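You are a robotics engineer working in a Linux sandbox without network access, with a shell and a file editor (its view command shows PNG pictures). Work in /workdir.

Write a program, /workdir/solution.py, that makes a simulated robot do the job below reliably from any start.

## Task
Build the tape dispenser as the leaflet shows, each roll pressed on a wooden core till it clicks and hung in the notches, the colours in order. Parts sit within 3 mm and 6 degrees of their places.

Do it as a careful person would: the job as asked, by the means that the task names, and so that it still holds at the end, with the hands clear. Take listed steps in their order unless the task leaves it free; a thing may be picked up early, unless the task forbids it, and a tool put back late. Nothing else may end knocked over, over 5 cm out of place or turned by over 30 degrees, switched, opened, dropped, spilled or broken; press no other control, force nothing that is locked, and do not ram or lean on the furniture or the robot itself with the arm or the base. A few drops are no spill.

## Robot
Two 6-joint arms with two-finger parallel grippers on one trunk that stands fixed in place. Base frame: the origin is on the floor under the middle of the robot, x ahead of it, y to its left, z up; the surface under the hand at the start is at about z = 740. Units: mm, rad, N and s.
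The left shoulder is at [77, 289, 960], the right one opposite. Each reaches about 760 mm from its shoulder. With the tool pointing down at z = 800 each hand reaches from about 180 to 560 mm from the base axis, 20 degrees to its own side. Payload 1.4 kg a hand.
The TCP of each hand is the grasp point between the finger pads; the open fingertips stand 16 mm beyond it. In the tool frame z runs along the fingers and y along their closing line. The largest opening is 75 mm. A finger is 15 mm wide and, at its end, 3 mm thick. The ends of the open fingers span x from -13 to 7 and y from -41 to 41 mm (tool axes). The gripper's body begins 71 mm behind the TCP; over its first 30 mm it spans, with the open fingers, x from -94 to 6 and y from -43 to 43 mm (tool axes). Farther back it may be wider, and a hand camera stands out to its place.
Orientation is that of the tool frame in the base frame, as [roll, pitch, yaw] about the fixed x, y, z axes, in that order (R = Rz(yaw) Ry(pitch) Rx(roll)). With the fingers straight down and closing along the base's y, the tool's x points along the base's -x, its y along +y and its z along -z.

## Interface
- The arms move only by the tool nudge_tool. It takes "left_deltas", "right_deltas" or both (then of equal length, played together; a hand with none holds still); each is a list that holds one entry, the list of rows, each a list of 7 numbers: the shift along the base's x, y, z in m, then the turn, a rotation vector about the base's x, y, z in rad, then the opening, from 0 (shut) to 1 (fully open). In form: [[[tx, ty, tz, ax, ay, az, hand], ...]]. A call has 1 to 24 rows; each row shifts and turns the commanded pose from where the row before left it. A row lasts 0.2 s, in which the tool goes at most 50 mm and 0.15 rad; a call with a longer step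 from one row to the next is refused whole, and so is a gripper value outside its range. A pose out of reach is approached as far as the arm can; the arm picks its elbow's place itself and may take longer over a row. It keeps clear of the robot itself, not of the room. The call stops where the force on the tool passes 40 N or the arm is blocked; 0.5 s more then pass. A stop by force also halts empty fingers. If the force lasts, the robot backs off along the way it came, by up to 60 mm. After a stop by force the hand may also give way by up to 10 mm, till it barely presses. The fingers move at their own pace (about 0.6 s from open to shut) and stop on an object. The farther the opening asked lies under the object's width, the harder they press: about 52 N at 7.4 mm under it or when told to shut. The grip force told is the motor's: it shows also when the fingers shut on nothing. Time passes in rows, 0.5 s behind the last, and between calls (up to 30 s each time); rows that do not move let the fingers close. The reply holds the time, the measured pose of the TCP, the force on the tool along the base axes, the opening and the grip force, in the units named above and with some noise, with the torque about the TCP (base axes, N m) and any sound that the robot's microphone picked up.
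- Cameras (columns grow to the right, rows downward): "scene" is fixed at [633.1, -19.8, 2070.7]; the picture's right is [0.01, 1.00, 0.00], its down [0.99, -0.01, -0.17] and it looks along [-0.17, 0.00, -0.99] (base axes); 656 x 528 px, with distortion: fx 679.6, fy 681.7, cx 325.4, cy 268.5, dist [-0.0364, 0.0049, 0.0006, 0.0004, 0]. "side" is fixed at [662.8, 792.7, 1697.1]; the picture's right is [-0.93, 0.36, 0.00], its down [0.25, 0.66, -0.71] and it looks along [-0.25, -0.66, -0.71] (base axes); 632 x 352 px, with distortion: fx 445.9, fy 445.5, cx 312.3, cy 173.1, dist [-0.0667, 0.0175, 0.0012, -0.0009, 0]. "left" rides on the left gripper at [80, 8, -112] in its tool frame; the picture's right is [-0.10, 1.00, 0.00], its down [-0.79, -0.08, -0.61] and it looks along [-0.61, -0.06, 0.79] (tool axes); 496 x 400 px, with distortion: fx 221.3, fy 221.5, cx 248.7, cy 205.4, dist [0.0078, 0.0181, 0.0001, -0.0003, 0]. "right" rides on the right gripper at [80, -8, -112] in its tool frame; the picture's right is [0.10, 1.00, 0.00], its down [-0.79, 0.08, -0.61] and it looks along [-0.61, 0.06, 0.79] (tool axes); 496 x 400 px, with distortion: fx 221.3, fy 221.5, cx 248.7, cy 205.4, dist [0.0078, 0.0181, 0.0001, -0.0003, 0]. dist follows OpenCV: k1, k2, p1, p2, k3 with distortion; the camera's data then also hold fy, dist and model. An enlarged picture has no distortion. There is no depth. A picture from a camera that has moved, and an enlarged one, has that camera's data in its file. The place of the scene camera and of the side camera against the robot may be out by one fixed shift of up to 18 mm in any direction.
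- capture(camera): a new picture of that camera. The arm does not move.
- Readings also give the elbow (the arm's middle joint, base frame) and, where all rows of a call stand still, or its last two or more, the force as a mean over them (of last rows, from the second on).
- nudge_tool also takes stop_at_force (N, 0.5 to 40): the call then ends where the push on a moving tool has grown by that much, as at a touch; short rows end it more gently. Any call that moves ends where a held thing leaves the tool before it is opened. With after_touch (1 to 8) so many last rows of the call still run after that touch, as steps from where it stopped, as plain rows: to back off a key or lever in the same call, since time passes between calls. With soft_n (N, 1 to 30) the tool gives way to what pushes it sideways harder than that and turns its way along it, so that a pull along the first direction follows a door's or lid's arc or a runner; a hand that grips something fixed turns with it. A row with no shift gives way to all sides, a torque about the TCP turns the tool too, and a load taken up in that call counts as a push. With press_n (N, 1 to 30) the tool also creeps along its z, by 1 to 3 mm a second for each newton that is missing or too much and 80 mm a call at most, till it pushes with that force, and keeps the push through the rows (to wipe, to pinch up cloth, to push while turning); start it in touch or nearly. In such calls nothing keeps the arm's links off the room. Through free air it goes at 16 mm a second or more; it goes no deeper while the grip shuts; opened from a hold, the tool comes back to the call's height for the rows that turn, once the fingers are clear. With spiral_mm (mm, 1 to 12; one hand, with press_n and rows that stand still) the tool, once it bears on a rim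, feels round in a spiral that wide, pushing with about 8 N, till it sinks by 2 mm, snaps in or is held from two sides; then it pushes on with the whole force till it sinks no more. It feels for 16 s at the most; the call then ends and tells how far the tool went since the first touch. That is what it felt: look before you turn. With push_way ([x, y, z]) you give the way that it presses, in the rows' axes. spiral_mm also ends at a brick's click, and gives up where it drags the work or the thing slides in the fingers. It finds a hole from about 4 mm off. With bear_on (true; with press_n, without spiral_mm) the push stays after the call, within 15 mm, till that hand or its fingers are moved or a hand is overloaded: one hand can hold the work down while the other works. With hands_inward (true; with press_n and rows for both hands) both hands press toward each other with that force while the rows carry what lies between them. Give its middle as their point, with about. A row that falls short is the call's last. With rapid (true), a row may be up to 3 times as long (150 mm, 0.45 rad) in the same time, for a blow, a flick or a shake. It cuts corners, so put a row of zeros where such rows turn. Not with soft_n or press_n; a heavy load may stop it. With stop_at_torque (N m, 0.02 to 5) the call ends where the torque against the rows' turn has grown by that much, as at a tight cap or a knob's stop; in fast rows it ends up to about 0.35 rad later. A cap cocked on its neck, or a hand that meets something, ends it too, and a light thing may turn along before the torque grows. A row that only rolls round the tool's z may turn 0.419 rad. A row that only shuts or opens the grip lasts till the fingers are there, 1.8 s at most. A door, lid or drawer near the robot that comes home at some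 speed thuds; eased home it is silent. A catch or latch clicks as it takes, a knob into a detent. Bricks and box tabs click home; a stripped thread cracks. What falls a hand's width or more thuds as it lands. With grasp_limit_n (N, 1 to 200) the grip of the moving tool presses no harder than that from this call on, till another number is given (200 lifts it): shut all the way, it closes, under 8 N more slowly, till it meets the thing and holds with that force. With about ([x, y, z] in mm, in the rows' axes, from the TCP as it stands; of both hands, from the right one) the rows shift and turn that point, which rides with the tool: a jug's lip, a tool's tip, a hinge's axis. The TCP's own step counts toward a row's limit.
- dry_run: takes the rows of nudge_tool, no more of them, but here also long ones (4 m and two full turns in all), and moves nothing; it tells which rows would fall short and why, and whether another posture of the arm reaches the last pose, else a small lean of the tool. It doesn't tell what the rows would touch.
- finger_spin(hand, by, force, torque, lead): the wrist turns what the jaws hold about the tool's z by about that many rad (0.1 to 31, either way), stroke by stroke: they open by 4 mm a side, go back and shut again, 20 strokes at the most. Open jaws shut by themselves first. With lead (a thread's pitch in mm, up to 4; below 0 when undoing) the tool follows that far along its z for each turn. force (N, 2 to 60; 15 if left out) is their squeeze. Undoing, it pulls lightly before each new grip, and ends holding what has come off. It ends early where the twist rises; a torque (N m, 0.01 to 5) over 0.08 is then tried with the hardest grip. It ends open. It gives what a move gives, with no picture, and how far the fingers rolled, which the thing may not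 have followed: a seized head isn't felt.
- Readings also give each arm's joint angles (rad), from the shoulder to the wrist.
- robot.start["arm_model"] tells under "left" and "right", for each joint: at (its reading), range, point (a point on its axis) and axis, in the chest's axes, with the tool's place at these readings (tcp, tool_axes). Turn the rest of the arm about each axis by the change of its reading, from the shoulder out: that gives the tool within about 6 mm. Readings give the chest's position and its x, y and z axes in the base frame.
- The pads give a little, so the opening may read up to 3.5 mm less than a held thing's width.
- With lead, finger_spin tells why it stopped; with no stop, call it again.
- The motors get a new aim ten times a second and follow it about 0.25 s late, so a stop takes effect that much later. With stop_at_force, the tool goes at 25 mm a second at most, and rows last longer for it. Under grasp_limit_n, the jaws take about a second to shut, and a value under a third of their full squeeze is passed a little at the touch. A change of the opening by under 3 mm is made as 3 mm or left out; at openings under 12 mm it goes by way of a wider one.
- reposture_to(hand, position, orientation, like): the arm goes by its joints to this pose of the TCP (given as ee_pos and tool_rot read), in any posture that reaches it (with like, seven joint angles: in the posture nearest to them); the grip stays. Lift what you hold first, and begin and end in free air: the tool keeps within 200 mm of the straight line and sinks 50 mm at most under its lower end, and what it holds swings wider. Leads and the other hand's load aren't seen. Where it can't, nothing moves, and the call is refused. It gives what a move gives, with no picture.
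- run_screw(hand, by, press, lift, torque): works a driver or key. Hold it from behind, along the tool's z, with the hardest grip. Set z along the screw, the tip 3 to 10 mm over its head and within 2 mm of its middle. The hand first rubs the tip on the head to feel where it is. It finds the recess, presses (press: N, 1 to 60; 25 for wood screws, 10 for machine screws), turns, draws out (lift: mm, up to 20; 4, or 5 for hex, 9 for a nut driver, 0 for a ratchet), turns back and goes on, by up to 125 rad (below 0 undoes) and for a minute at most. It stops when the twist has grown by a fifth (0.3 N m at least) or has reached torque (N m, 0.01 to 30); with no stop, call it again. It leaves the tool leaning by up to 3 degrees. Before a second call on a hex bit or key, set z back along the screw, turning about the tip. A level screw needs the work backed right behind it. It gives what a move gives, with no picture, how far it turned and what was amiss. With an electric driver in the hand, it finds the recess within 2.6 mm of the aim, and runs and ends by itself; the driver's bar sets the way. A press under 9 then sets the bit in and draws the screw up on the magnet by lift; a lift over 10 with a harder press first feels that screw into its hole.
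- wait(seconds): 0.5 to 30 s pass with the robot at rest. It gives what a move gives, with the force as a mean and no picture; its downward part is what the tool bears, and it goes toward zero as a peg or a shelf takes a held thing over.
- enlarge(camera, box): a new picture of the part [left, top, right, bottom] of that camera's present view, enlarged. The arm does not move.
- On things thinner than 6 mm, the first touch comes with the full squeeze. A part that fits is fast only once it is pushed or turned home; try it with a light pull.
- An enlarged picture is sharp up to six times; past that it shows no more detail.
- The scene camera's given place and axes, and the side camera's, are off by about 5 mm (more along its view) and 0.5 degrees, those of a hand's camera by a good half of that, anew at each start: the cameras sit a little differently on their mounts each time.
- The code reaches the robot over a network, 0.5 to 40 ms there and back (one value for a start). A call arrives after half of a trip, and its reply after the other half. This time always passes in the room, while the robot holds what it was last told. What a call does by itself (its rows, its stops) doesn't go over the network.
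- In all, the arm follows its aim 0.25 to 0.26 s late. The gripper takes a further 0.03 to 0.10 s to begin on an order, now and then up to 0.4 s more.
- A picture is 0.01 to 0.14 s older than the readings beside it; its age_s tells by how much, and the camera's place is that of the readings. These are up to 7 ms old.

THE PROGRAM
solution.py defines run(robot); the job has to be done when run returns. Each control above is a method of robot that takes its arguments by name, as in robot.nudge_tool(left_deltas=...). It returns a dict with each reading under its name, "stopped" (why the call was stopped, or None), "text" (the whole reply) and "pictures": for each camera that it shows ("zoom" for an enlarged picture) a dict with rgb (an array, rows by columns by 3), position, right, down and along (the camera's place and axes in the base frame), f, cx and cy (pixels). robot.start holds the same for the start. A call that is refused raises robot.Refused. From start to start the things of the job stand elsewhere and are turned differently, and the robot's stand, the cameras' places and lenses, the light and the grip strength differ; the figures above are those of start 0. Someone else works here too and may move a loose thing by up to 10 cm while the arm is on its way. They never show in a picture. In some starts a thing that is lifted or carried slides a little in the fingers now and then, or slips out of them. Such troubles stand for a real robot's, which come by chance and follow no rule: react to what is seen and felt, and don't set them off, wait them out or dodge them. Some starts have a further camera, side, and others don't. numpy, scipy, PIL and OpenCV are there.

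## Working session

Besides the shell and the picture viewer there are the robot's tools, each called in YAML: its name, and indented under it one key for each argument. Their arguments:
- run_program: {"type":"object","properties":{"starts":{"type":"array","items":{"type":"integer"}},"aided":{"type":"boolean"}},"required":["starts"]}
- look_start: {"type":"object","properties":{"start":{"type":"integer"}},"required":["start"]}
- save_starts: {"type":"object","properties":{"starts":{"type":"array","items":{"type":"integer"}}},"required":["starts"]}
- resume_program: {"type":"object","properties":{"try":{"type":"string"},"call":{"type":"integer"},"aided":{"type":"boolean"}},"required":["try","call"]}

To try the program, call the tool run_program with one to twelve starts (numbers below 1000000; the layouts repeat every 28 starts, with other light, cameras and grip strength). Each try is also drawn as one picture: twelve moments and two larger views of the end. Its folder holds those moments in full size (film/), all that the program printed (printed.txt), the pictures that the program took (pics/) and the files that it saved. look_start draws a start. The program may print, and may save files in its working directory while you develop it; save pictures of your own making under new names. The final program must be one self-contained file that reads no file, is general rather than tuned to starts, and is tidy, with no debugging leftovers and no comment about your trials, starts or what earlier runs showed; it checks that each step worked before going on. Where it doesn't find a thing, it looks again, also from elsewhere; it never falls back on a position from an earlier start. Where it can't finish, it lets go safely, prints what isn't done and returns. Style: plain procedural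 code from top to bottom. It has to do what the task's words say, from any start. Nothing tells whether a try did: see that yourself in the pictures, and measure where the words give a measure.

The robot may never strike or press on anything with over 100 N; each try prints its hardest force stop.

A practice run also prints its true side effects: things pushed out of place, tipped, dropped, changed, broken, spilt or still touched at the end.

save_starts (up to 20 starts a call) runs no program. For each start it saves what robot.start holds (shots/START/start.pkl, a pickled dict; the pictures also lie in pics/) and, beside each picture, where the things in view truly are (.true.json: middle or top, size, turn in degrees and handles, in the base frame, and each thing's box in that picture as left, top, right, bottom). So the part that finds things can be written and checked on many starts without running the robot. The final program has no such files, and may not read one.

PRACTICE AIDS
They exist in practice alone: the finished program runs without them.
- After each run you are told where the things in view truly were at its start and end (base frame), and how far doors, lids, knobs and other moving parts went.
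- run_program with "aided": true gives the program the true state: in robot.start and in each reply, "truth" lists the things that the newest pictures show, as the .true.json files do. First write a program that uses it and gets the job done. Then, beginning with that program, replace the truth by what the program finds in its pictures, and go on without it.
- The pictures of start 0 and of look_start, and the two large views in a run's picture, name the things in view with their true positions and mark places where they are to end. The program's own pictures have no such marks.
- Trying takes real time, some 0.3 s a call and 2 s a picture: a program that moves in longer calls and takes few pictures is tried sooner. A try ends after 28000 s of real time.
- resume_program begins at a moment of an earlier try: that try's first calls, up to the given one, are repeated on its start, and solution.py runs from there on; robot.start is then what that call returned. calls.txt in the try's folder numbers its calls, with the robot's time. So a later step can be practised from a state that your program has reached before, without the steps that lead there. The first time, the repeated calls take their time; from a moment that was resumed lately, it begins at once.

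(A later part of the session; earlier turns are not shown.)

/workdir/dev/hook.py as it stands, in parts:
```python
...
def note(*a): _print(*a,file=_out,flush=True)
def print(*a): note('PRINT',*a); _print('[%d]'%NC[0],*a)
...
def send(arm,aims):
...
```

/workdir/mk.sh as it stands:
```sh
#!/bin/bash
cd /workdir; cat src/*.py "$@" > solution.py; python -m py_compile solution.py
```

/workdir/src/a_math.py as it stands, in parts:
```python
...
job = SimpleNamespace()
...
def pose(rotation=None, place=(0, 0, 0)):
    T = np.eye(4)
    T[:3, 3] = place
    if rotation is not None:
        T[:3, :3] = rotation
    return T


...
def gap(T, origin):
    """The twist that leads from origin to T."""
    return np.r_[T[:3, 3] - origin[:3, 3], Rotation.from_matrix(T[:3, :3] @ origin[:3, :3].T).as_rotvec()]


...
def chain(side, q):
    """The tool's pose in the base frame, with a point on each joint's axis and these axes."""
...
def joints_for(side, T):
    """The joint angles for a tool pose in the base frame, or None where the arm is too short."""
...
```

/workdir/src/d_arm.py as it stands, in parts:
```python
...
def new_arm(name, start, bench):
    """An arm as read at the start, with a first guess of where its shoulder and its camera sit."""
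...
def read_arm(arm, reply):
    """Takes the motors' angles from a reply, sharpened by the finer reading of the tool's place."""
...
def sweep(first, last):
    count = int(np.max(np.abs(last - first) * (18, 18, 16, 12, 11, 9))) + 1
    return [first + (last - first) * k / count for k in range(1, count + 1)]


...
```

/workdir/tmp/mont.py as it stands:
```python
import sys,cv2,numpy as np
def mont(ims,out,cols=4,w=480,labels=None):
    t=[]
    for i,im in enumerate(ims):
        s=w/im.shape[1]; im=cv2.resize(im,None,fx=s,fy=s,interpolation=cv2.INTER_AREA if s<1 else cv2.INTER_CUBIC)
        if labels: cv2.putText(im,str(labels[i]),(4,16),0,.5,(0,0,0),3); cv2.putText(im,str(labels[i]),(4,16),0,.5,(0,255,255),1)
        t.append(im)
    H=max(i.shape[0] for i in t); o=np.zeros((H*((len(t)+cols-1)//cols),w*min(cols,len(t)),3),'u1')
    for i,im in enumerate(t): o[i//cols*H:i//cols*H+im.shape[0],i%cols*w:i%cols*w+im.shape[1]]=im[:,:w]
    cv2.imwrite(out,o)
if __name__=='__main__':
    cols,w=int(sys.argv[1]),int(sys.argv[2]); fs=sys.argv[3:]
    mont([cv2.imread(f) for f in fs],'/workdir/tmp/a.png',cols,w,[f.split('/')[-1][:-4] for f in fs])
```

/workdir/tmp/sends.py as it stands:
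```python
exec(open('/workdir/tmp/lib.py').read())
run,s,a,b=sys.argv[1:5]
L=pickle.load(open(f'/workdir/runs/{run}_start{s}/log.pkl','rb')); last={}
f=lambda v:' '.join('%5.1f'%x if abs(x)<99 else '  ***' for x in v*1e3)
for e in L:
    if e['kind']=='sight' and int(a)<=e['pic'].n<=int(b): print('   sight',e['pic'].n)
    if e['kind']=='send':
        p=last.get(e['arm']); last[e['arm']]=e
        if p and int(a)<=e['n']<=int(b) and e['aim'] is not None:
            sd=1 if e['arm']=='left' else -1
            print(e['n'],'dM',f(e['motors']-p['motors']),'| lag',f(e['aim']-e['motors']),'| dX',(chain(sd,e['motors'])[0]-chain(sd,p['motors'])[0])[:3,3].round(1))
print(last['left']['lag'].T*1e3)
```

```bash
cd /workdir && python - <<'EOF'
exec(open('/workdir/tmp/lib.py').read())
L=pickle.load(open('runs/010_start25/log.pkl','rb'))
f=lambda v:' '.join('%5.1f'%x for x in v)
a=SimpleNamespace(name='left',side=1,motors=None,slack=np.zeros(6)); k=0; tag=''
for e in L:
    if e[0]=='mark': print(e[1]); k=0; tag=e[1]
    elif e[0]=='move' and e[1]=='left':
        read_arm(a,e[3]); q=joints_for(1,e[2]); k+=1
        if (k<9 and tag not in('zero','tiny','j1','updown10+3')) or tag=='ramp' and k<30: print('  lag',f((q-a.motors)*1e3),'| cart',f(gap(e[2],chain(1,a.motors)[0])*(1,1,1,1e3,1e3,1e3)),'| F',e[3]['left_contact_force'],'t',e[3]['time_s'])
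print(q); print(L[-1][3]['text'])
EOF
```

```text
  lag   1.4  14.3 -14.3  -5.6  -2.2  10.1 | cart   2.5  -3.4  -2.6  -6.7  -1.7   7.8 | F [-3.9, 2.1, -0.7] t 3.4
zero
tiny
tiny6
  lag   1.4  13.6 -12.8  -4.6  -2.0  10.0 | cart   2.0  -3.0  -2.7  -5.5  -0.3   7.8 | F [-2.3, 1.4, 0.5] t 18.0
  lag   1.3  13.4 -12.3  -4.7  -2.0  10.0 | cart   1.9  -2.9  -2.8  -5.3  -0.1   7.8 | F [-3.5, 2.7, 0.0] t 19.8
  lag   1.3  13.4 -12.3  -4.7  -2.0  10.0 | cart   1.9  -2.9  -2.8  -5.3  -0.1   7.8 | F [-3.3, 2.5, -0.2] t 21.5
  lag   1.3  13.1 -12.0  -4.3  -2.0  10.0 | cart   1.9  -2.8  -2.7  -5.2   0.1   7.9 | F [-2.8, 1.5, 1.1] t 23.2
  lag   1.3  12.6 -11.1  -5.1  -2.0  10.0 | cart   1.8  -2.8  -2.7  -5.4  -0.1   7.9 | F [-2.4, 2.4, 0.6] t 24.9
  lag   1.4  12.5 -10.9  -4.9  -2.0  10.0 | cart   1.7  -2.8  -2.7  -5.3   0.0   7.8 | F [-2.2, 1.9, 0.8] t 26.6
  lag   1.2  12.4 -10.8  -4.8  -2.0   9.9 | cart   1.7  -2.7  -2.7  -5.2   0.1   7.9 | F [-3.2, 2.3, 1.0] t 28.4
  lag   1.3  12.3 -10.7  -4.7  -2.0  10.0 | cart   1.7  -2.7  -2.7  -5.1   0.3   7.8 | F [-3.1, 2.1, 1.3] t 30.1
j1
j1big
  lag   0.6   9.3  -5.5  -4.4  -2.1   5.1 | cart   0.9  -1.6  -2.7  -2.9   1.6   3.8 | F [-2.2, 2.2, -0.3] t 46.3
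  lag   4.0   9.8  -5.7  -3.9  -2.6   1.9 | cart  -0.1  -2.9  -2.8  -2.4   1.9  -2.9 | F [-1.6, 1.8, -0.4] t 47.0
  lag  -5.1   9.4  -5.2  -3.7  -1.7   1.8 | cart   2.3   1.0  -2.8  -1.5   1.7   6.5 | F [0.0, -0.9, -1.0] t 47.7
  lag   4.1   8.6  -4.9  -3.7  -1.9   1.0 | cart  -0.1  -2.7  -2.5  -1.7   1.2  -3.6 | F [-5.6, 3.4, -0.2] t 48.4
  lag  -6.0   9.3  -5.1  -4.1  -2.3  -0.6 | cart   2.6   1.3  -2.8  -1.7   1.2   4.8 | F [-0.5, -0.3, 0.9] t 49.2
  lag   5.6   9.4  -5.6  -4.3  -2.9  -0.3 | cart  -0.4  -3.5  -2.7  -2.6   1.1  -6.6 | F [-4.4, 2.9, -0.5] t 49.9
  lag  -6.4   9.0  -4.6  -3.8  -1.8   0.2 | cart   2.6   1.6  -2.8  -1.1   1.4   6.1 | F [-1.8, 0.3, 0.5] t 50.6
  lag   3.8   8.5  -5.1  -3.7  -2.1  -1.1 | cart   0.0  -2.6  -2.4  -1.6   0.7  -5.5 | F [-4.8, 4.2, 0.0] t 51.3
updown1
  lag  -7.1   9.0  -4.6  -3.8  -1.8  -0.2 | cart   2.8   1.9  -2.8  -1.1   1.4   6.5 | F [-1.1, 0.9, 0.2] t 54.9
  lag  -4.3  -6.6 -11.1   3.7  -2.8  -0.4 | cart   3.2  -0.2   5.9  -9.8 -10.4   3.2 | F [-3.9, 3.7, -1.3] t 55.6
  lag  -3.2   8.9  10.6  -4.6  -2.3   0.4 | cart  -1.9   2.5  -6.8   6.1  13.8   3.0 | F [4.7, -4.5, 1.2] t 56.5
  lag  -3.2  -7.0 -14.8   8.7  -2.7   0.7 | cart   2.8  -0.6   7.0  -9.4  -9.5   3.2 | F [-4.4, 2.8, -2.5] t 57.2
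  lag  -4.0   8.0  15.5  -6.6  -2.6  -0.1 | cart  -2.3   3.3  -7.7   7.1  15.5   3.2 | F [0.4, -0.4, 1.8] t 57.9
  lag  -3.5  -7.2  -7.9   4.7  -2.6  -0.1 | cart   2.1   0.1   5.3  -7.7  -7.4   2.8 | F [-5.2, 3.3, -3.1] t 58.6
  lag  -3.6   8.5  14.0  -5.7  -3.1  -0.9 | cart  -2.4   3.0  -7.5   6.8  15.6   1.9 | F [2.2, -1.6, 1.3] t 59.3
  lag  -3.0  -7.0 -11.3   6.1  -1.9   0.7 | cart   2.5  -0.4   6.1  -8.3  -9.1   3.2 | F [-2.6, 1.4, -1.7] t 60.0
updown10
  lag  -2.5   8.7   7.4  -7.8  -2.8   0.4 | cart  -0.6   1.3  -5.8   2.2   8.6   2.2 | F [0.6, -0.9, 1.1] t 68.3
  lag  -3.5  -6.2 -12.6   9.2  -2.6  -0.1 | cart   2.2   0.0   6.0  -7.4  -6.8   2.8 | F [-2.7, 0.6, -2.9] t 70.8
  lag  -1.5   9.4   6.7  -4.6  -2.1   0.3 | cart  -1.4   1.3  -6.0   4.5  10.9   1.3 | F [4.0, -4.1, 1.5] t 73.4
  lag  -2.6  -6.4 -11.0   8.4  -1.7   0.8 | cart   1.8  -0.1   5.7  -6.4  -6.5   3.0 | F [-1.4, 1.3, -1.2] t 75.9
  lag  -2.2   8.1   5.7  -4.3  -2.8   0.0 | cart  -0.9   1.3  -5.1   2.8   9.4   1.5 | F [4.1, -3.5, 1.3] t 78.4
  lag  -0.9  -6.5  -9.0   8.5  -1.3   1.6 | cart   0.9  -0.4   5.2  -5.1  -4.9   2.1 | F [0.1, -0.2, -1.0] t 80.9
  lag  -1.7   7.8   6.2  -5.7  -2.1  -0.1 | cart  -0.8   1.1  -5.1   2.8   8.1   1.0 | F [0.3, -0.1, 1.7] t 83.5
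  lag  -0.7  -6.4 -11.2   9.7  -1.4   1.7 | cart   1.1  -0.7   5.7  -5.8  -5.6   2.0 | F [0.9, -0.8, -0.6] t 86.0
updown10+3
updownstop
  lag  -0.2   8.4   6.9  -7.9  -1.4   0.6 | cart  -0.9   0.4  -5.5   2.7   7.1   0.4 | F [1.5, 0.0, 1.6] t 165.0
  lag   0.6  -6.8 -12.7   9.4  -0.7   1.4 | cart   1.3  -1.4   6.3  -6.3  -7.9   0.6 | F [-2.2, 1.0, -1.1] t 167.5
  lag  -0.1   8.6   5.6  -5.2  -1.2   0.6 | cart  -1.2   0.5  -5.3   3.8   8.3   0.3 | F [1.2, -1.7, 0.9] t 170.0
  lag  -1.7  -7.1 -12.5   7.7  -1.2  -0.1 | cart   2.3  -0.7   6.4  -7.4  -9.4   1.3 | F [-5.2, 2.3, -1.7] t 172.6
  lag  -0.7   7.9   9.3  -7.4  -1.1   0.3 | cart  -1.4   1.1  -5.9   4.3   8.9   0.6 | F [1.7, -1.1, 1.9] t 175.1
  lag   0.4  -6.9 -14.8  10.1  -0.9   1.4 | cart   1.7  -1.6   6.9  -7.2  -9.0   0.7 | F [-2.0, 0.4, -1.6] t 177.6
  lag  -0.6   7.7  10.6  -7.9  -1.1   0.3 | cart  -1.6   1.2  -6.2   4.8   9.4   0.6 | F [0.8, 0.1, 1.8] t 180.1
  lag  -0.0  -7.5 -11.2   7.4  -0.7   1.2 | cart   1.6  -1.2   6.3  -6.9  -9.0   1.0 | F [1.5, 0.1, -1.2] t 182.6
ramp
  lag   0.4  -7.3 -11.5   9.4  -0.7   1.3 | cart   1.2  -1.1   6.2  -5.9  -7.3   0.7 | F [-2.0, 2.0, -2.2] t 203.5
  lag   0.5  -6.9  -9.9   7.7  -0.7   1.3 | cart   1.1  -1.1   5.6  -5.7  -7.0   0.7 | F [-2.2, 1.1, -2.7] t 204.2
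  lag   0.4  -6.6  -8.4   5.9  -0.8   1.3 | cart   1.1  -1.1   5.1  -5.8  -6.9   0.7 | F [-2.2, 1.0, -0.3] t 204.9
  lag   0.4  -6.0  -7.0   4.7  -0.6   1.3 | cart   1.0  -1.0   4.5  -5.2  -6.4   0.7 | F [-1.0, 1.0, -1.4] t 205.7
  lag   0.4  -5.9  -5.6   3.1  -0.6   1.3 | cart   1.0  -1.0   4.1  -5.3  -6.5   0.7 | F [-1.4, 0.1, -1.1] t 206.4
  lag   0.4  -5.4  -4.1   1.2  -0.6   1.3 | cart   1.0  -1.0   3.5  -5.2  -6.4   0.7 | F [-1.4, 0.1, -0.5] t 207.1
  lag   0.4  -5.0  -2.7  -0.6  -0.6   1.3 | cart   1.0  -1.0   3.0  -5.2  -6.4   0.7 | F [-1.1, 0.4, -0.9] t 207.8
  lag   0.4  -4.7  -1.3  -2.3  -0.6   1.3 | cart   1.0  -1.0   2.5  -5.2  -6.4   0.7 | F [-0.5, 1.1, -1.1] t 208.5
  lag   0.5  -4.4   0.3  -3.9  -0.7   1.4 | cart   0.9  -1.0   2.0  -5.2  -6.2   0.7 | F [-1.1, 1.0, -0.4] t 209.3
  lag   0.3  -4.2   1.8  -5.6  -0.6   1.3 | cart   0.9  -0.9   1.5  -5.0  -6.1   0.8 | F [-0.7, 0.3, -1.0] t 210.0
  lag   0.3  -3.7   2.9  -6.1  -0.9   1.2 | cart   0.6  -0.8   1.0  -4.6  -5.0   0.7 | F [0.2, -0.2, 0.5] t 210.7
  lag   0.3  -3.3   4.3  -7.8  -0.9   1.2 | cart   0.6  -0.8   0.5  -4.6  -5.0   0.7 | F [0.0, -0.7, 0.1] t 211.4
  lag  -0.1  -3.1   5.3  -5.6  -0.4   0.9 | cart   0.1  -0.1   0.1  -2.3  -2.5   0.9 | F [1.4, -0.8, 1.6] t 212.1
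  lag  -0.1  -2.7   6.7  -7.4  -0.4   0.9 | cart   0.1  -0.1  -0.4  -2.3  -2.5   0.9 | F [2.4, -1.4, 1.0] t 212.8
  lag   0.5  -2.7   6.2  -5.1  -0.4   1.2 | cart  -0.4  -0.1  -0.3  -1.4  -0.9   0.6 | F [2.4, -1.1, 1.3] t 213.6
  lag   0.7  -2.3   7.2  -5.7  -0.4   1.3 | cart  -0.6  -0.1  -0.8  -1.0  -0.2   0.5 | F [2.0, -1.4, 2.0] t 214.3
  lag   0.7  -1.9   7.0  -4.4  -1.1   1.2 | cart  -0.9  -0.1  -0.9  -0.7   1.3   0.2 | F [2.5, -2.1, 1.4] t 215.0
  lag   0.7  -1.4   8.4  -6.2  -1.1   1.2 | cart  -0.9  -0.1  -1.5  -0.7   1.4   0.2 | F [2.0, -1.4, 0.5] t 215.7
  lag   0.7  -1.4   9.6  -7.7  -1.1   1.2 | cart  -0.9  -0.1  -1.8  -0.8   1.2   0.2 | F [0.0, -0.7, 0.5] t 216.4
  lag   0.9  -0.8  10.2  -7.2  -0.9   1.2 | cart  -1.2   0.1  -2.2   0.2   2.5   0.1 | F [2.4, -2.0, 0.8] t 217.2
  lag   0.9  -0.3  11.3  -9.1  -0.9   1.3 | cart  -1.2  -0.0  -2.7   0.0   2.3   0.1 | F [2.4, -0.7, 1.2] t 217.9
  lag   0.1   0.3   9.0  -7.5  -1.0   0.9 | cart  -0.8   0.2  -2.4   0.0   2.2   0.5 | F [1.2, -1.5, 1.2] t 218.6
  lag   0.4   0.5  10.3  -9.1  -1.0   1.0 | cart  -0.9   0.1  -2.8  -0.1   2.2   0.3 | F [1.4, -1.2, 0.6] t 219.3
  lag  -0.3   1.8   6.4  -7.1  -0.8   1.7 | cart  -0.3   0.1  -2.4  -0.4   1.6   1.7 | F [1.6, -1.0, 1.7] t 220.1
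  lag  -0.2   1.9   7.8  -9.3  -1.0   1.8 | cart  -0.3  -0.0  -2.8  -0.9   1.3   1.6 | F [2.7, -1.9, 1.0] t 220.8
  lag   0.0   2.1   9.0  -8.8  -0.9   0.8 | cart  -0.7   0.2  -3.2   0.3   2.6   0.5 | F [1.4, 0.3, 1.2] t 221.5
  lag   0.2   2.6  10.2 -10.6  -1.0   0.9 | cart  -0.7   0.1  -3.7   0.2   2.5   0.4 | F [1.6, -0.8, 0.6] t 222.2
  lag  -0.5   2.2   7.1  -6.9  -0.9   1.6 | cart  -0.5   0.3  -2.8   0.3   2.8   1.8 | F [2.8, -0.6, 0.9] t 222.9
  lag   0.0   2.5   8.3  -8.5  -1.0   0.8 | cart  -0.6   0.1  -3.2   0.3   2.7   0.5 | F [0.3, 0.0, 0.9] t 223.6
[ 0.57  0.8   1.22  0.87  1.52 -0.21]
time_s: 231.6
left_ee_pos: [461.2, 41.8, 856.5]
left_tool_rot: [3.138, 0.27, 2.354]
left_contact_force: [1.1, -0.2, 1.0]
left_wrist_torque: [0.06, 0.05, 0.01]
left_grip_width: 75.0
left_finger_force: 0.0
left_joint angles: [0.572, 0.789, 0.0, 1.204, 0.881, 1.517, -0.208]
left_elbow: [234.0, 187.9, 1146.0]
right_ee_pos: [302.2, -139.9, 1021.3]
right_tool_rot: [3.128, 0.002, -3.136]
right_contact_force: [0.1, -0.3, -0.3]
right_wrist_torque: [0.0, 0.01, 0.0]
right_grip_width: 75.0
right_finger_force: 0.1
right_joint angles: [0.506, 0.22, 0.0, 1.414, 1.499, 1.56, 0.501]
right_elbow: [127.9, -261.9, 1218.0]
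left joints allow a turn about the tool's z of: [1.92, -2.269]
chest position: [0.1, -0.0, 960.1]
chest axes: [[1.0, 0.0, 0.0], [0.0, 1.0, 0.0], [0.0, 0.0, 1.0]]
```

```bash
cd /workdir && python - <<'EOF'
exec(open('/workdir/tmp/lib.py').read())
L=pickle.load(open('runs/010_start25/log.pkl','rb'))
f=lambda v:' '.join('%5.1f'%x for x in v)
k=0; tag=''
for e in L:
    if e[0]=='mark': k=0; tag=e[1]
    elif e[0]=='move' and e[1]=='left':
        r=e[3]; q=joints_for(1,e[2]); k+=1; m=np.array(r['left_joint angles'])[[0,1,3,4,5,6]]
        read=pose(Rotation.from_euler('xyz',r['left_tool_rot']).as_matrix(),r['left_ee_pos']); T,pts,ax=chain(1,m)
        if tag=='ramp' and k>8 or tag=='updown10' and k<9: print(tag,'lag',f((q-m)*1e3),'| ee-FK',f(gap(read,T)*(1,1,1,1e3,1e3,1e3)),'| elbow',f(r['left_elbow']-pts[2]),r['left_joint angles'][:5],r['right_ee_pos'])
EOF
```

```text
updown10 lag  -2.1   8.3   6.5  -8.4  -2.1  -0.4 | ee-FK   0.4  -0.3   0.4   0.6  -2.5  -1.6 | elbow  -0.1  -0.2   0.2 [0.574, 0.789, 0.0, 1.21, 0.88] [302.3, -139.9, 1021.2]
updown10 lag  -4.1  -7.3 -12.5  10.3  -2.1  -0.4 | ee-FK   0.0   0.5   0.5   1.3   0.2   0.1 | elbow   0.1   0.1   0.2 [0.576, 0.789, 0.0, 1.176, 0.93] [302.3, -139.9, 1021.2]
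updown10 lag  -2.1   8.3   6.5  -4.4  -2.1  -0.4 | ee-FK   0.3   0.2   0.5  -0.7  -1.2  -0.8 | elbow  -0.1  -0.2   0.2 [0.574, 0.789, 0.0, 1.21, 0.876] [302.3, -139.9, 1021.2]
updown10 lag  -2.1  -7.3 -11.5   8.3  -2.1  -0.4 | ee-FK   0.1  -0.4   0.5  -1.4  -1.3  -3.1 | elbow  -0.1  -0.2   0.2 [0.574, 0.789, 0.0, 1.175, 0.932] [302.3, -139.9, 1021.2]
updown10 lag  -2.1   8.3   5.5  -4.4  -2.1  -0.4 | ee-FK   0.1   0.1  -0.1   1.5  -0.6  -0.6 | elbow  -0.1  -0.2   0.2 [0.574, 0.789, 0.0, 1.211, 0.876] [302.3, -139.9, 1021.2]
updown10 lag  -0.1  -7.3  -9.5   8.3  -2.1   1.6 | ee-FK  -0.0  -0.6   0.5  -2.0  -0.7  -1.2 | elbow  -0.2   0.2  -0.0 [0.572, 0.789, 0.0, 1.173, 0.932] [302.3, -139.9, 1021.2]
updown10 lag  -2.1   8.3   5.5  -6.4  -2.1  -0.4 | ee-FK   0.4  -0.0  -0.0  -0.2  -0.3  -0.1 | elbow  -0.2  -0.3  -0.0 [0.574, 0.789, 0.0, 1.211, 0.878] [302.3, -139.9, 1021.2]
updown10 lag  -0.1  -7.3 -11.5  10.3  -2.1   1.6 | ee-FK  -0.2  -0.3   0.5  -0.8   0.8  -1.2 | elbow  -0.3   0.2  -0.0 [0.572, 0.789, 0.0, 1.175, 0.93] [302.3, -139.9, 1021.2]
ramp lag  -0.1  -4.6  -0.1  -3.8  -1.1   1.6 | ee-FK   0.2   0.1   0.2  -0.6   1.0   0.8 | elbow  -0.2   0.1  -0.3 [0.572, 0.789, 0.0, 1.175, 0.93] [302.2, -139.9, 1021.3]
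ramp lag  -0.1  -4.3   1.3  -5.5  -1.1   1.6 | ee-FK   0.2  -0.0   0.2  -0.6   1.0   0.8 | elbow  -0.2   0.1  -0.3 [0.572, 0.789, 0.0, 1.175, 0.93] [302.2, -139.9, 1021.3]
ramp lag  -0.1  -3.9   2.6  -6.2  -1.1   1.6 | ee-FK   0.2   0.0   0.2  -0.8  -0.3   1.0 | elbow  -0.2   0.1  -0.3 [0.572, 0.789, 0.0, 1.175, 0.929] [302.2, -139.9, 1021.3]
ramp lag  -0.1  -3.6   4.0  -8.0  -1.1   1.6 | ee-FK   0.2   0.0   0.2  -0.8  -0.3   1.0 | elbow  -0.2   0.1  -0.3 [0.572, 0.789, 0.0, 1.175, 0.929] [302.2, -139.9, 1021.3]
ramp lag  -0.1  -3.2   5.4  -5.7  -1.1   1.6 | ee-FK  -0.1  -0.1   0.0  -1.5   0.3   1.0 | elbow  -0.2   0.1  -0.3 [0.572, 0.789, 0.0, 1.175, 0.925] [302.2, -139.9, 1021.3]
ramp lag  -0.1  -2.8   6.8  -7.4  -1.1   1.6 | ee-FK  -0.1  -0.1   0.0  -1.5   0.3   1.0 | elbow  -0.2   0.1  -0.3 [0.572, 0.789, 0.0, 1.175, 0.925] [302.2, -139.9, 1021.3]
ramp lag  -0.1  -2.5   5.1  -6.2  -1.1   1.6 | ee-FK   0.6  -0.2   0.2  -2.2  -0.4   1.0 | elbow  -0.2   0.1  -0.3 [0.572, 0.789, 0.0, 1.178, 0.922] [302.2, -139.9, 1021.3]
ramp lag  -0.1  -2.1   6.5  -5.9  -1.1   1.6 | ee-FK   0.4   0.1   0.1  -1.1   1.2   1.0 | elbow  -0.2   0.1  -0.3 [0.572, 0.789, 0.0, 1.178, 0.92] [302.2, -139.9, 1021.3]
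ramp lag   0.9  -1.7   5.8  -5.6  -1.1   1.6 | ee-FK   0.5  -0.5   0.2  -1.0  -1.7   0.6 | elbow  -0.4  -0.0  -0.3 [0.571, 0.789, 0.0, 1.18, 0.918] [302.2, -139.9, 1021.3]
ramp lag   0.9  -1.4   7.2  -7.4  -1.1   1.6 | ee-FK   0.5  -0.5   0.3  -1.0  -1.7   0.6 | elbow  -0.4  -0.0  -0.3 [0.571, 0.789, 0.0, 1.18, 0.918] [302.2, -139.9, 1021.3]
ramp lag   0.9  -1.0   8.5  -9.1  -1.1   1.6 | ee-FK   0.5  -0.5   0.1  -1.0  -1.7   0.6 | elbow  -0.4  -0.0  -0.3 [0.571, 0.789, 0.0, 1.18, 0.918] [302.2, -139.9, 1021.3]
ramp lag   0.9  -0.6   9.9  -7.8  -1.1   1.6 | ee-FK   0.2  -0.2  -0.0  -0.8  -0.6   0.6 | elbow  -0.4  -0.0  -0.3 [0.571, 0.789, 0.0, 1.18, 0.915] [302.2, -139.9, 1021.3]
ramp lag   0.9  -0.2  11.2  -9.5  -1.1   1.6 | ee-FK   0.1  -0.1  -0.0  -0.8  -0.6   0.6 | elbow  -0.4  -0.0  -0.3 [0.571, 0.789, 0.0, 1.18, 0.915] [302.2, -139.9, 1021.3]
ramp lag  -0.1   0.2   9.5  -7.2  -1.1   1.6 | ee-FK  -0.2   0.2  -0.1  -0.3   0.3   1.6 | elbow  -0.2   0.1  -0.3 [0.572, 0.789, 0.0, 1.183, 0.911] [302.2, -139.9, 1021.3]
ramp lag  -0.1   0.6  10.8  -8.9  -1.1   1.6 | ee-FK  -0.1   0.3  -0.2  -0.3   0.3   1.6 | elbow  -0.2   0.1  -0.3 [0.572, 0.789, 0.0, 1.183, 0.911] [302.2, -139.9, 1021.3]
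ramp lag  -0.1   1.0   6.1  -7.7  -1.1   1.6 | ee-FK   0.1  -0.3   0.5  -1.9  -2.2  -0.4 | elbow  -0.2   0.1  -0.3 [0.572, 0.789, 0.0, 1.189, 0.908] [302.2, -139.9, 1021.3]
ramp lag  -0.1   1.4   7.4  -9.4  -1.1   1.6 | ee-FK   0.1  -0.2   0.4  -0.5  -0.8  -0.4 | elbow  -0.2   0.1  -0.3 [0.572, 0.789, 0.0, 1.189, 0.908] [302.2, -139.9, 1021.3]
ramp lag  -0.1   1.8   8.7  -9.1  -1.1   1.6 | ee-FK   0.1  -0.1   0.2  -0.8  -0.6   1.6 | elbow  -0.2   0.1  -0.3 [0.572, 0.789, 0.0, 1.189, 0.906] [302.2, -139.9, 1021.3]
ramp lag  -0.1   2.2  10.0 -10.8  -1.1   1.6 | ee-FK   0.1   0.0   0.2  -0.8  -0.6   1.6 | elbow  -0.2   0.1  -0.3 [0.572, 0.789, 0.0, 1.189, 0.906] [302.2, -139.9, 1021.3]
ramp lag  -0.1   2.6   6.3  -7.5  -1.1   1.6 | ee-FK   0.2  -0.4   0.1  -0.1   0.2  -0.4 | elbow  -0.2   0.1  -0.3 [0.572, 0.789, 0.0, 1.194, 0.901] [302.2, -139.9, 1021.3]
ramp lag  -0.1   3.0   7.6  -9.2  -1.1   1.6 | ee-FK   0.3  -0.2  -0.0  -0.1   0.2   1.6 | elbow  -0.2   0.1  -0.3 [0.572, 0.789, 0.0, 1.194, 0.901] [302.2, -139.9, 1021.3]
ramp lag  -0.1   3.5   8.9  -6.9  -1.1   1.6 | ee-FK  -0.1   0.1  -0.2  -0.8   0.7   1.6 | elbow  -0.2   0.1  -0.3 [0.572, 0.789, 0.0, 1.194, 0.897] [302.2, -139.9, 1021.3]
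ramp lag  -0.1   3.9  10.1  -8.6  -1.1   1.6 | ee-FK  -0.1   0.1  -0.2  -0.8   0.7   1.6 | elbow  -0.2   0.1  -0.3 [0.572, 0.789, 0.0, 1.194, 0.897] [302.2, -139.9, 1021.3]
ramp lag  -0.1   4.3   8.4  -5.3  -1.1   1.6 | ee-FK  -0.2   0.0  -0.0  -1.1   1.0  -0.4 | elbow  -0.2   0.1  -0.3 [0.572, 0.789, 0.0, 1.197, 0.892] [302.2, -139.9, 1021.3]
ramp lag  -0.1   4.8   9.7  -6.9  -1.1   1.6 | ee-FK  -0.3   0.0  -0.1   0.3   2.4  -0.4 | elbow  -0.2   0.1  -0.3 [0.572, 0.789, 0.0, 1.197, 0.892] [302.2, -139.9, 1021.3]
ramp lag   0.9   5.2   6.9  -6.6  -1.1   1.6 | ee-FK   0.2  -0.3   0.1  -0.8   0.7   0.6 | elbow  -0.4  -0.0  -0.3 [0.571, 0.789, 0.0, 1.201, 0.89] [302.2, -139.9, 1021.3]
ramp lag  -0.1   5.6   8.2  -6.3  -1.1   1.6 | ee-FK   0.1  -0.2   0.1  -1.1   1.0  -0.4 | elbow  -0.2   0.1  -0.3 [0.572, 0.789, 0.0, 1.201, 0.888] [302.2, -139.9, 1021.3]
ramp lag  -0.1   6.1   9.4  -8.0  -1.1   1.6 | ee-FK   0.1  -0.2  -0.0  -1.1   1.0  -0.4 | elbow  -0.2   0.1  -0.3 [0.572, 0.789, 0.0, 1.201, 0.888] [302.2, -139.9, 1021.3]
ramp lag  -0.1   6.5  10.6  -9.7  -1.1   1.6 | ee-FK   0.1  -0.1  -0.0  -1.1   1.0  -0.4 | elbow  -0.2   0.1  -0.3 [0.572, 0.789, 0.0, 1.201, 0.888] [302.2, -139.9, 1021.3]
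ramp lag   0.9   7.0   8.9  -8.4  -1.1   1.6 | ee-FK   0.1  -0.3  -0.3  -1.1   1.0   0.6 | elbow   0.6  -0.0  -0.1 [0.571, 0.789, 0.0, 1.204, 0.885] [302.2, -139.9, 1021.3]
ramp lag  -0.1   5.4  10.1  -6.0  -1.1   1.6 | ee-FK  -0.1   0.1   0.4   0.6   0.6   0.1 | elbow  -0.7   0.3   0.4 [0.572, 0.791, 0.0, 1.204, 0.881] [302.2, -139.9, 1021.3]
ramp lag  -0.1   7.9  11.3  -7.7  -1.1   1.6 | ee-FK  -0.4   0.2  -0.5   1.7   2.3   0.1 | elbow  -0.3   0.1  -0.0 [0.572, 0.789, 0.0, 1.204, 0.881] [302.2, -139.9, 1021.3]
```

```bash
cd /workdir && python tmp/sends.py 021 8 66 112 | grep -v sight | cut -c1-125
```

```text
67 dM   ***   ***   ***   ***   ***   *** | lag   6.4 -25.4  15.0 -10.9  10.3   8.4 | dX [-155.4 -138.    -4.7]
69 dM   4.0  35.7  45.0 -88.9  -5.4   4.9 | lag   3.0  15.3   7.3  -9.6  -7.6   6.9 | dX [ -2.5  -2.3 -24.9]
71 dM   3.1  10.2   5.5 -18.1  11.9  -0.5 | lag   2.7  12.8   7.6  -4.8   5.2   0.7 | dX [ 0.5 -0.2 -5.4]
72 dM  -6.8   2.3  13.0 -21.0  -5.5   2.4 | lag  -6.3  15.5  -1.9   7.2  -6.7   8.0 | dX [ 2.1  2.  -3.2]
75 dM  -5.6  -1.5 -27.0  28.1  -5.9  -7.5 | lag  -5.8 -19.4 -12.2   2.1  -7.0  -2.7 | dX [ 3.9 -0.5  6.8]
76 dM   7.1   5.2  12.8 -16.6   2.4   2.2 | lag   2.1  16.3   8.6  -5.7  -2.3   9.0 | dX [-3.8 -1.5 -5.3]
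79 dM   0.4  -7.3   5.4   9.9  -0.9  -0.0 | lag   4.1 -20.2   1.3   9.2   1.0   2.1 | dX [-2.1  1.8  0.9]
80 dM   1.3   5.2  -6.0 -12.6   2.4   0.1 | lag   3.1  16.6 -12.4   3.5  -2.3   1.9 | dX [ 2.3 -3.1  0.8]
82 dM  -4.9  12.1  13.6 -29.4   0.2  -0.1 | lag  -6.4  50.8  16.0   9.7  -1.2   2.1 | dX [ 2.1  2.  -7.8]
83 dM  -1.4 -28.1 -30.4  54.3  -2.4  -0.6 | lag  -0.1 -24.5   0.1   0.7   2.4   2.6 | dX [ 2.1 -1.7 19.6]
84 dM   4.1 -40.9 -40.1  95.2   1.6  -1.4 | lag   3.6 -26.0   2.0   2.0  -1.5   3.4 | dX [-3.2  0.5 25.3]
86 dM  -4.2  44.2  49.0 -89.0  -3.6   5.2 | lag  -6.0   9.5  13.3  -8.2  -6.6   6.2 | dX [ -0.2   2.6 -31.1]
88 dM   0.4  10.2   5.5 -13.9   7.7  -1.2 | lag  -1.7   9.8  14.9 -13.9   3.7   2.6 | dX [ 0.6  1.  -5.9]
89 dM   1.3   0.6  14.3 -18.6  -1.7   0.9 | lag  -2.6  15.1   5.4  -7.4  -9.7   0.5 | dX [-1.3 -0.1 -3. ]
92 dM   3.2  -4.7 -10.8  12.2  -3.8   0.0 | lag   3.7 -21.2 -12.4  10.8  -7.8   1.4 | dX [-0.8 -2.8  4.9]
93 dM  -4.6  10.1   0.9  -6.5   1.9   0.3 | lag  -5.9  12.5  -1.4  -4.2  -3.4   1.2 | dX [ 1.9  2.3 -5.1]
95 dM   0.4   8.2  12.9 -24.9  -1.8  -0.4 | lag  -1.4  49.6  17.0  -3.1  -0.8   1.7 | dX [-0.6 -0.2 -6. ]
96 dM   0.7 -31.7 -15.9  47.1   0.9  -0.2 | lag  -1.9 -25.6 -11.1  10.9  -2.3   1.6 | dX [-0.1 -0.2 17.3]
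97 dM   4.8 -42.6 -34.9  79.0   0.8  -0.0 | lag   3.4 -21.5 -16.6  16.6  -2.3  10.4 | dX [-2.1 -1.5 26.3]
99 dM  -5.5  43.0  37.0 -77.3  -3.9   2.4 | lag  -5.7  13.2   7.5  -5.9  -8.5   0.2 | dX [  1.2   2.3 -27.5]
101 dM   5.9  10.2   6.2 -13.9   2.0   0.5 | lag   2.1  15.2   6.8  -8.0  -3.5  -8.5 | dX [-2.7 -1.6 -6.1]
102 dM  -6.8  11.1   0.7  -7.2  -3.6  -4.4 | lag  -5.1  11.7   8.8 -11.0  -7.2  -6.8 | dX [ 2.3  2.7 -5.5]
105 dM   5.5  -6.4 -15.8  17.7   1.7   0.9 | lag   2.9 -24.3   0.2  -3.5  -3.0  -0.1 | dX [-0.6 -3.7  6.9]
106 dM  -5.3   6.2  12.2 -21.2   0.3   0.2 | lag  -5.0  11.6  13.4 -10.3  -1.6   0.6 | dX [ 2.   2.4 -5.1]
109 dM   4.9  -5.7   3.4  -3.4  -0.1  -0.6 | lag   3.5 -26.1   9.7  11.4  -1.2   1.3 | dX [-1.8 -2.3  2.4]
110 dM  -0.3   2.3   6.6 -11.0   1.6   0.6 | lag  -0.9  14.6   6.1  -0.7  -2.9   0.2 | dX [ 0.2  0.4 -2.2]
112 dM   2.5  22.9   5.6 -20.9  -1.8  -0.4 | lag   2.8  38.7  18.1   3.8  -9.7   1.1 | dX [ -2.1  -0.2 -12.1]
[[-2.99 -4.39  2.08  0.13 -8.67 -0.78]
 [ 4.81 17.7   2.93  3.62  7.21  9.35]]
```

```bash
cd /workdir && cat > dev/e12.py <<'EOF'

def _run(robot):
    job.robot=robot; job.things=[]
    arm=new_arm('left',robot.start,np.eye(4)); rng=np.random.default_rng(0); way=np.array([1,1,1,-1,1,1.])
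    go=lambda qs: send(arm,[chain(1,q)[0] for q in qs])
    for q0 in(np.array([0.1,.85,.9,1.0,1.5,0.]),np.array([0.1,.45,1.55,.9,1.5,0.])):
        note('z',chain(1,q0)[0][2,3]); go(sweep(arm.motors,q0))
        for name,d,n in(('plain',0,0),('j1',np.eye(6)[0]*.004,3),('j1x8',np.eye(6)[0]*.004,8),('j6',np.eye(6)[5]*.015,3),('j2',np.eye(6)[1]*.006,3),('fast',0,0)):
            R=[]
            for k in range(8):
                back=way*rng.uniform(.03,.08,6); back[1]+=.03
                go([q0-back]*2)
                fr=(.75,.5,.25,0) if name=='fast' else (.75,.5,.25,.15,.1,.05,.025,0)
                go([q0-back*f for f in fr]+[q0-d,q0]*n); R.append((q0-arm.motors)*1e3)
            R=np.array(R); note(name.ljust(6),'mean',R.mean(0),'sd',R.std(0),'j3',R[:,2].round())
EOF
./mk.sh dev/hook.py dev/e12.py
```

```text
(no output)
```

run_program:
  starts: [21]
  aided: true

```text
start 21: the program ran to its end; ended at 415 s after 194 calls; force stops 0; side effects: none; picture: runs/022_start21/film.png
truly, at the start (base frame, mm): dispenser base middle [506.0, 61.0, 748.0], turned -92.0 degrees; notched cheek middle [515.0, 317.0, 772.0], turned -90.0 degrees; notched cheek middle [515.0, 281.0, 772.0], turned -90.0 degrees; notched cheek middle [515.0, 245.0, 772.0], turned -90.0 degrees; notched cheek middle [515.0, 209.0, 772.0], turned -90.0 degrees; notched cheek middle [515.0, 173.0, 772.0], turned -90.0 degrees; combed rail middle [405.0, 230.0, 757.0], turned -90.0 degrees; wooden core middle [385.0, -103.0, 754.0], turned -17.0 degrees; wooden core middle [444.0, -112.0, 756.0], turned -138.0 degrees; wooden core middle [612.0, -285.0, 754.0], turned -66.0 degrees; wooden core middle [479.0, -178.0, 761.0], turned -90.0 degrees; red tape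 roll middle [540.0, -273.0, 747.0], turned 65.0 degrees; yellow tape roll middle [387.0, 95.0, 747.0], turned -107.0 degrees; green tape roll middle [352.0, -245.0, 747.0], turned -99.0 degrees; blue tape roll middle [352.0, 18.0, 747.0], turned 102.0 degrees; front cover middle [397.0, -454.0, 755.0], turned -89.0 degrees
truly, at the end (base frame, mm): dispenser base middle [506.0, 61.0, 748.0], turned -92.0 degrees; notched cheek middle [515.0, 317.0, 772.0], turned -90.0 degrees; notched cheek middle [515.0, 281.0, 772.0], turned -90.0 degrees; notched cheek middle [515.0, 245.0, 772.0], turned -90.0 degrees; notched cheek middle [515.0, 209.0, 772.0], turned -90.0 degrees; notched cheek middle [515.0, 173.0, 772.0], turned -90.0 degrees; combed rail middle [405.0, 230.0, 757.0], turned -90.0 degrees; wooden core middle [385.0, -103.0, 754.0], turned -17.0 degrees; wooden core middle [444.0, -112.0, 756.0], turned -138.0 degrees; wooden core middle [612.0, -285.0, 754.0], turned -66.0 degrees; wooden core middle [479.0, -178.0, 761.0], turned -90.0 degrees; red tape roll middle [540.0, -273.0, 747.0], turned 65.0 degrees; yellow tape roll middle [387.0, 95.0, 747.0], turned -107.0 degrees; green tape roll middle [352.0, -245.0, 747.0], turned -99.0 degrees; blue tape roll middle [352.0, 18.0, 747.0], turned 102.0 degrees; front cover middle [397.0, -454.0, 755.0], turned -89.0 degrees
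```

```bash
cd /workdir && grep -v send runs/022_start21/debug.txt
```

```text
z 911.0865277867172
plain  mean [ 4.62 13.64 -1.01 -3.96  7.1   5.44] sd [1.48 6.16 7.77 4.04 2.39 1.57] j3 [  9.  -6.  -6.  -1.  11. -15.  -1.   1.]
j1     mean [ 3.06 12.68 -0.66 -3.82  6.38  3.21] sd [0.6  2.54 6.18 4.09 1.74 0.57] j3 [ -1.  -6.  -2.   6.   7. -12.   5.  -2.]
j1x8   mean [ 2.17 10.67 -1.38 -3.36  5.61  1.39] sd [0.71 5.33 8.38 5.5  1.98 1.73] j3 [ -6. -10.  -8.  10.  -9.  13.   1.  -1.]
j6     mean [ 1.45  9.05  1.9  -5.13  4.16  2.61] sd [1.12 4.28 4.68 3.01 1.54 3.12] j3 [ 8.  8. -5.  3. -1. -3.  5. -1.]
j2     mean [ 2.47 17.27 -6.36 -0.6   7.65  4.29] sd [1.3  4.64 9.11 5.54 1.06 2.14] j3 [ -2.  -5.  12.  -8. -13. -15. -19.  -1.]
fast   mean [ 3.02 23.11 -9.8  -0.89  6.27  5.32] sd [ 2.6   7.36 11.19  5.88  2.23  1.88] j3 [ -4.  -9.  -6.  -8. -25. -29.  -6.   8.]
z 906.8761734776591
plain  mean [ 0.42 15.7   0.65 -5.32  7.16  0.97] sd [1.13 2.97 4.92 2.97 1.91 1.34] j3 [-4. -2. -3. -3. 11.  1. -0.  7.]
j1     mean [-0.94 13.94  1.74 -6.26  6.25 -0.29] sd [1.54 2.07 3.49 3.28 2.72 1.56] j3 [-1.  2. -5.  7.  5. -1.  3.  4.]
j1x8   mean [-1.68  9.96  4.87 -9.72  5.52 -2.33] sd [0.84 1.58 2.24 1.72 1.9  1.7 ] j3 [3. 7. 5. 5. 3. 3. 9. 3.]
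j6     mean [-2.47 12.16  2.61 -6.69  3.55 -0.27] sd [1.43 1.45 2.37 3.24 1.32 1.85] j3 [ 7.  4.  2.  3.  0.  5. -1.  1.]
j2     mean [-1.82 12.94  2.79 -6.95  5.65  0.28] sd [1.25 1.05 1.57 1.53 2.06 1.5 ] j3 [1. 2. 6. 3. 2. 5. 2. 2.]
fast   mean [ -0.26  12.16  12.33 -15.36   7.47   2.78] sd [1.58 4.32 5.93 3.37 2.59 2.39] j3 [10. 11. 23.  0. 14. 12. 16. 13.]
END call 194 t 415 real 181 cpu 2
```

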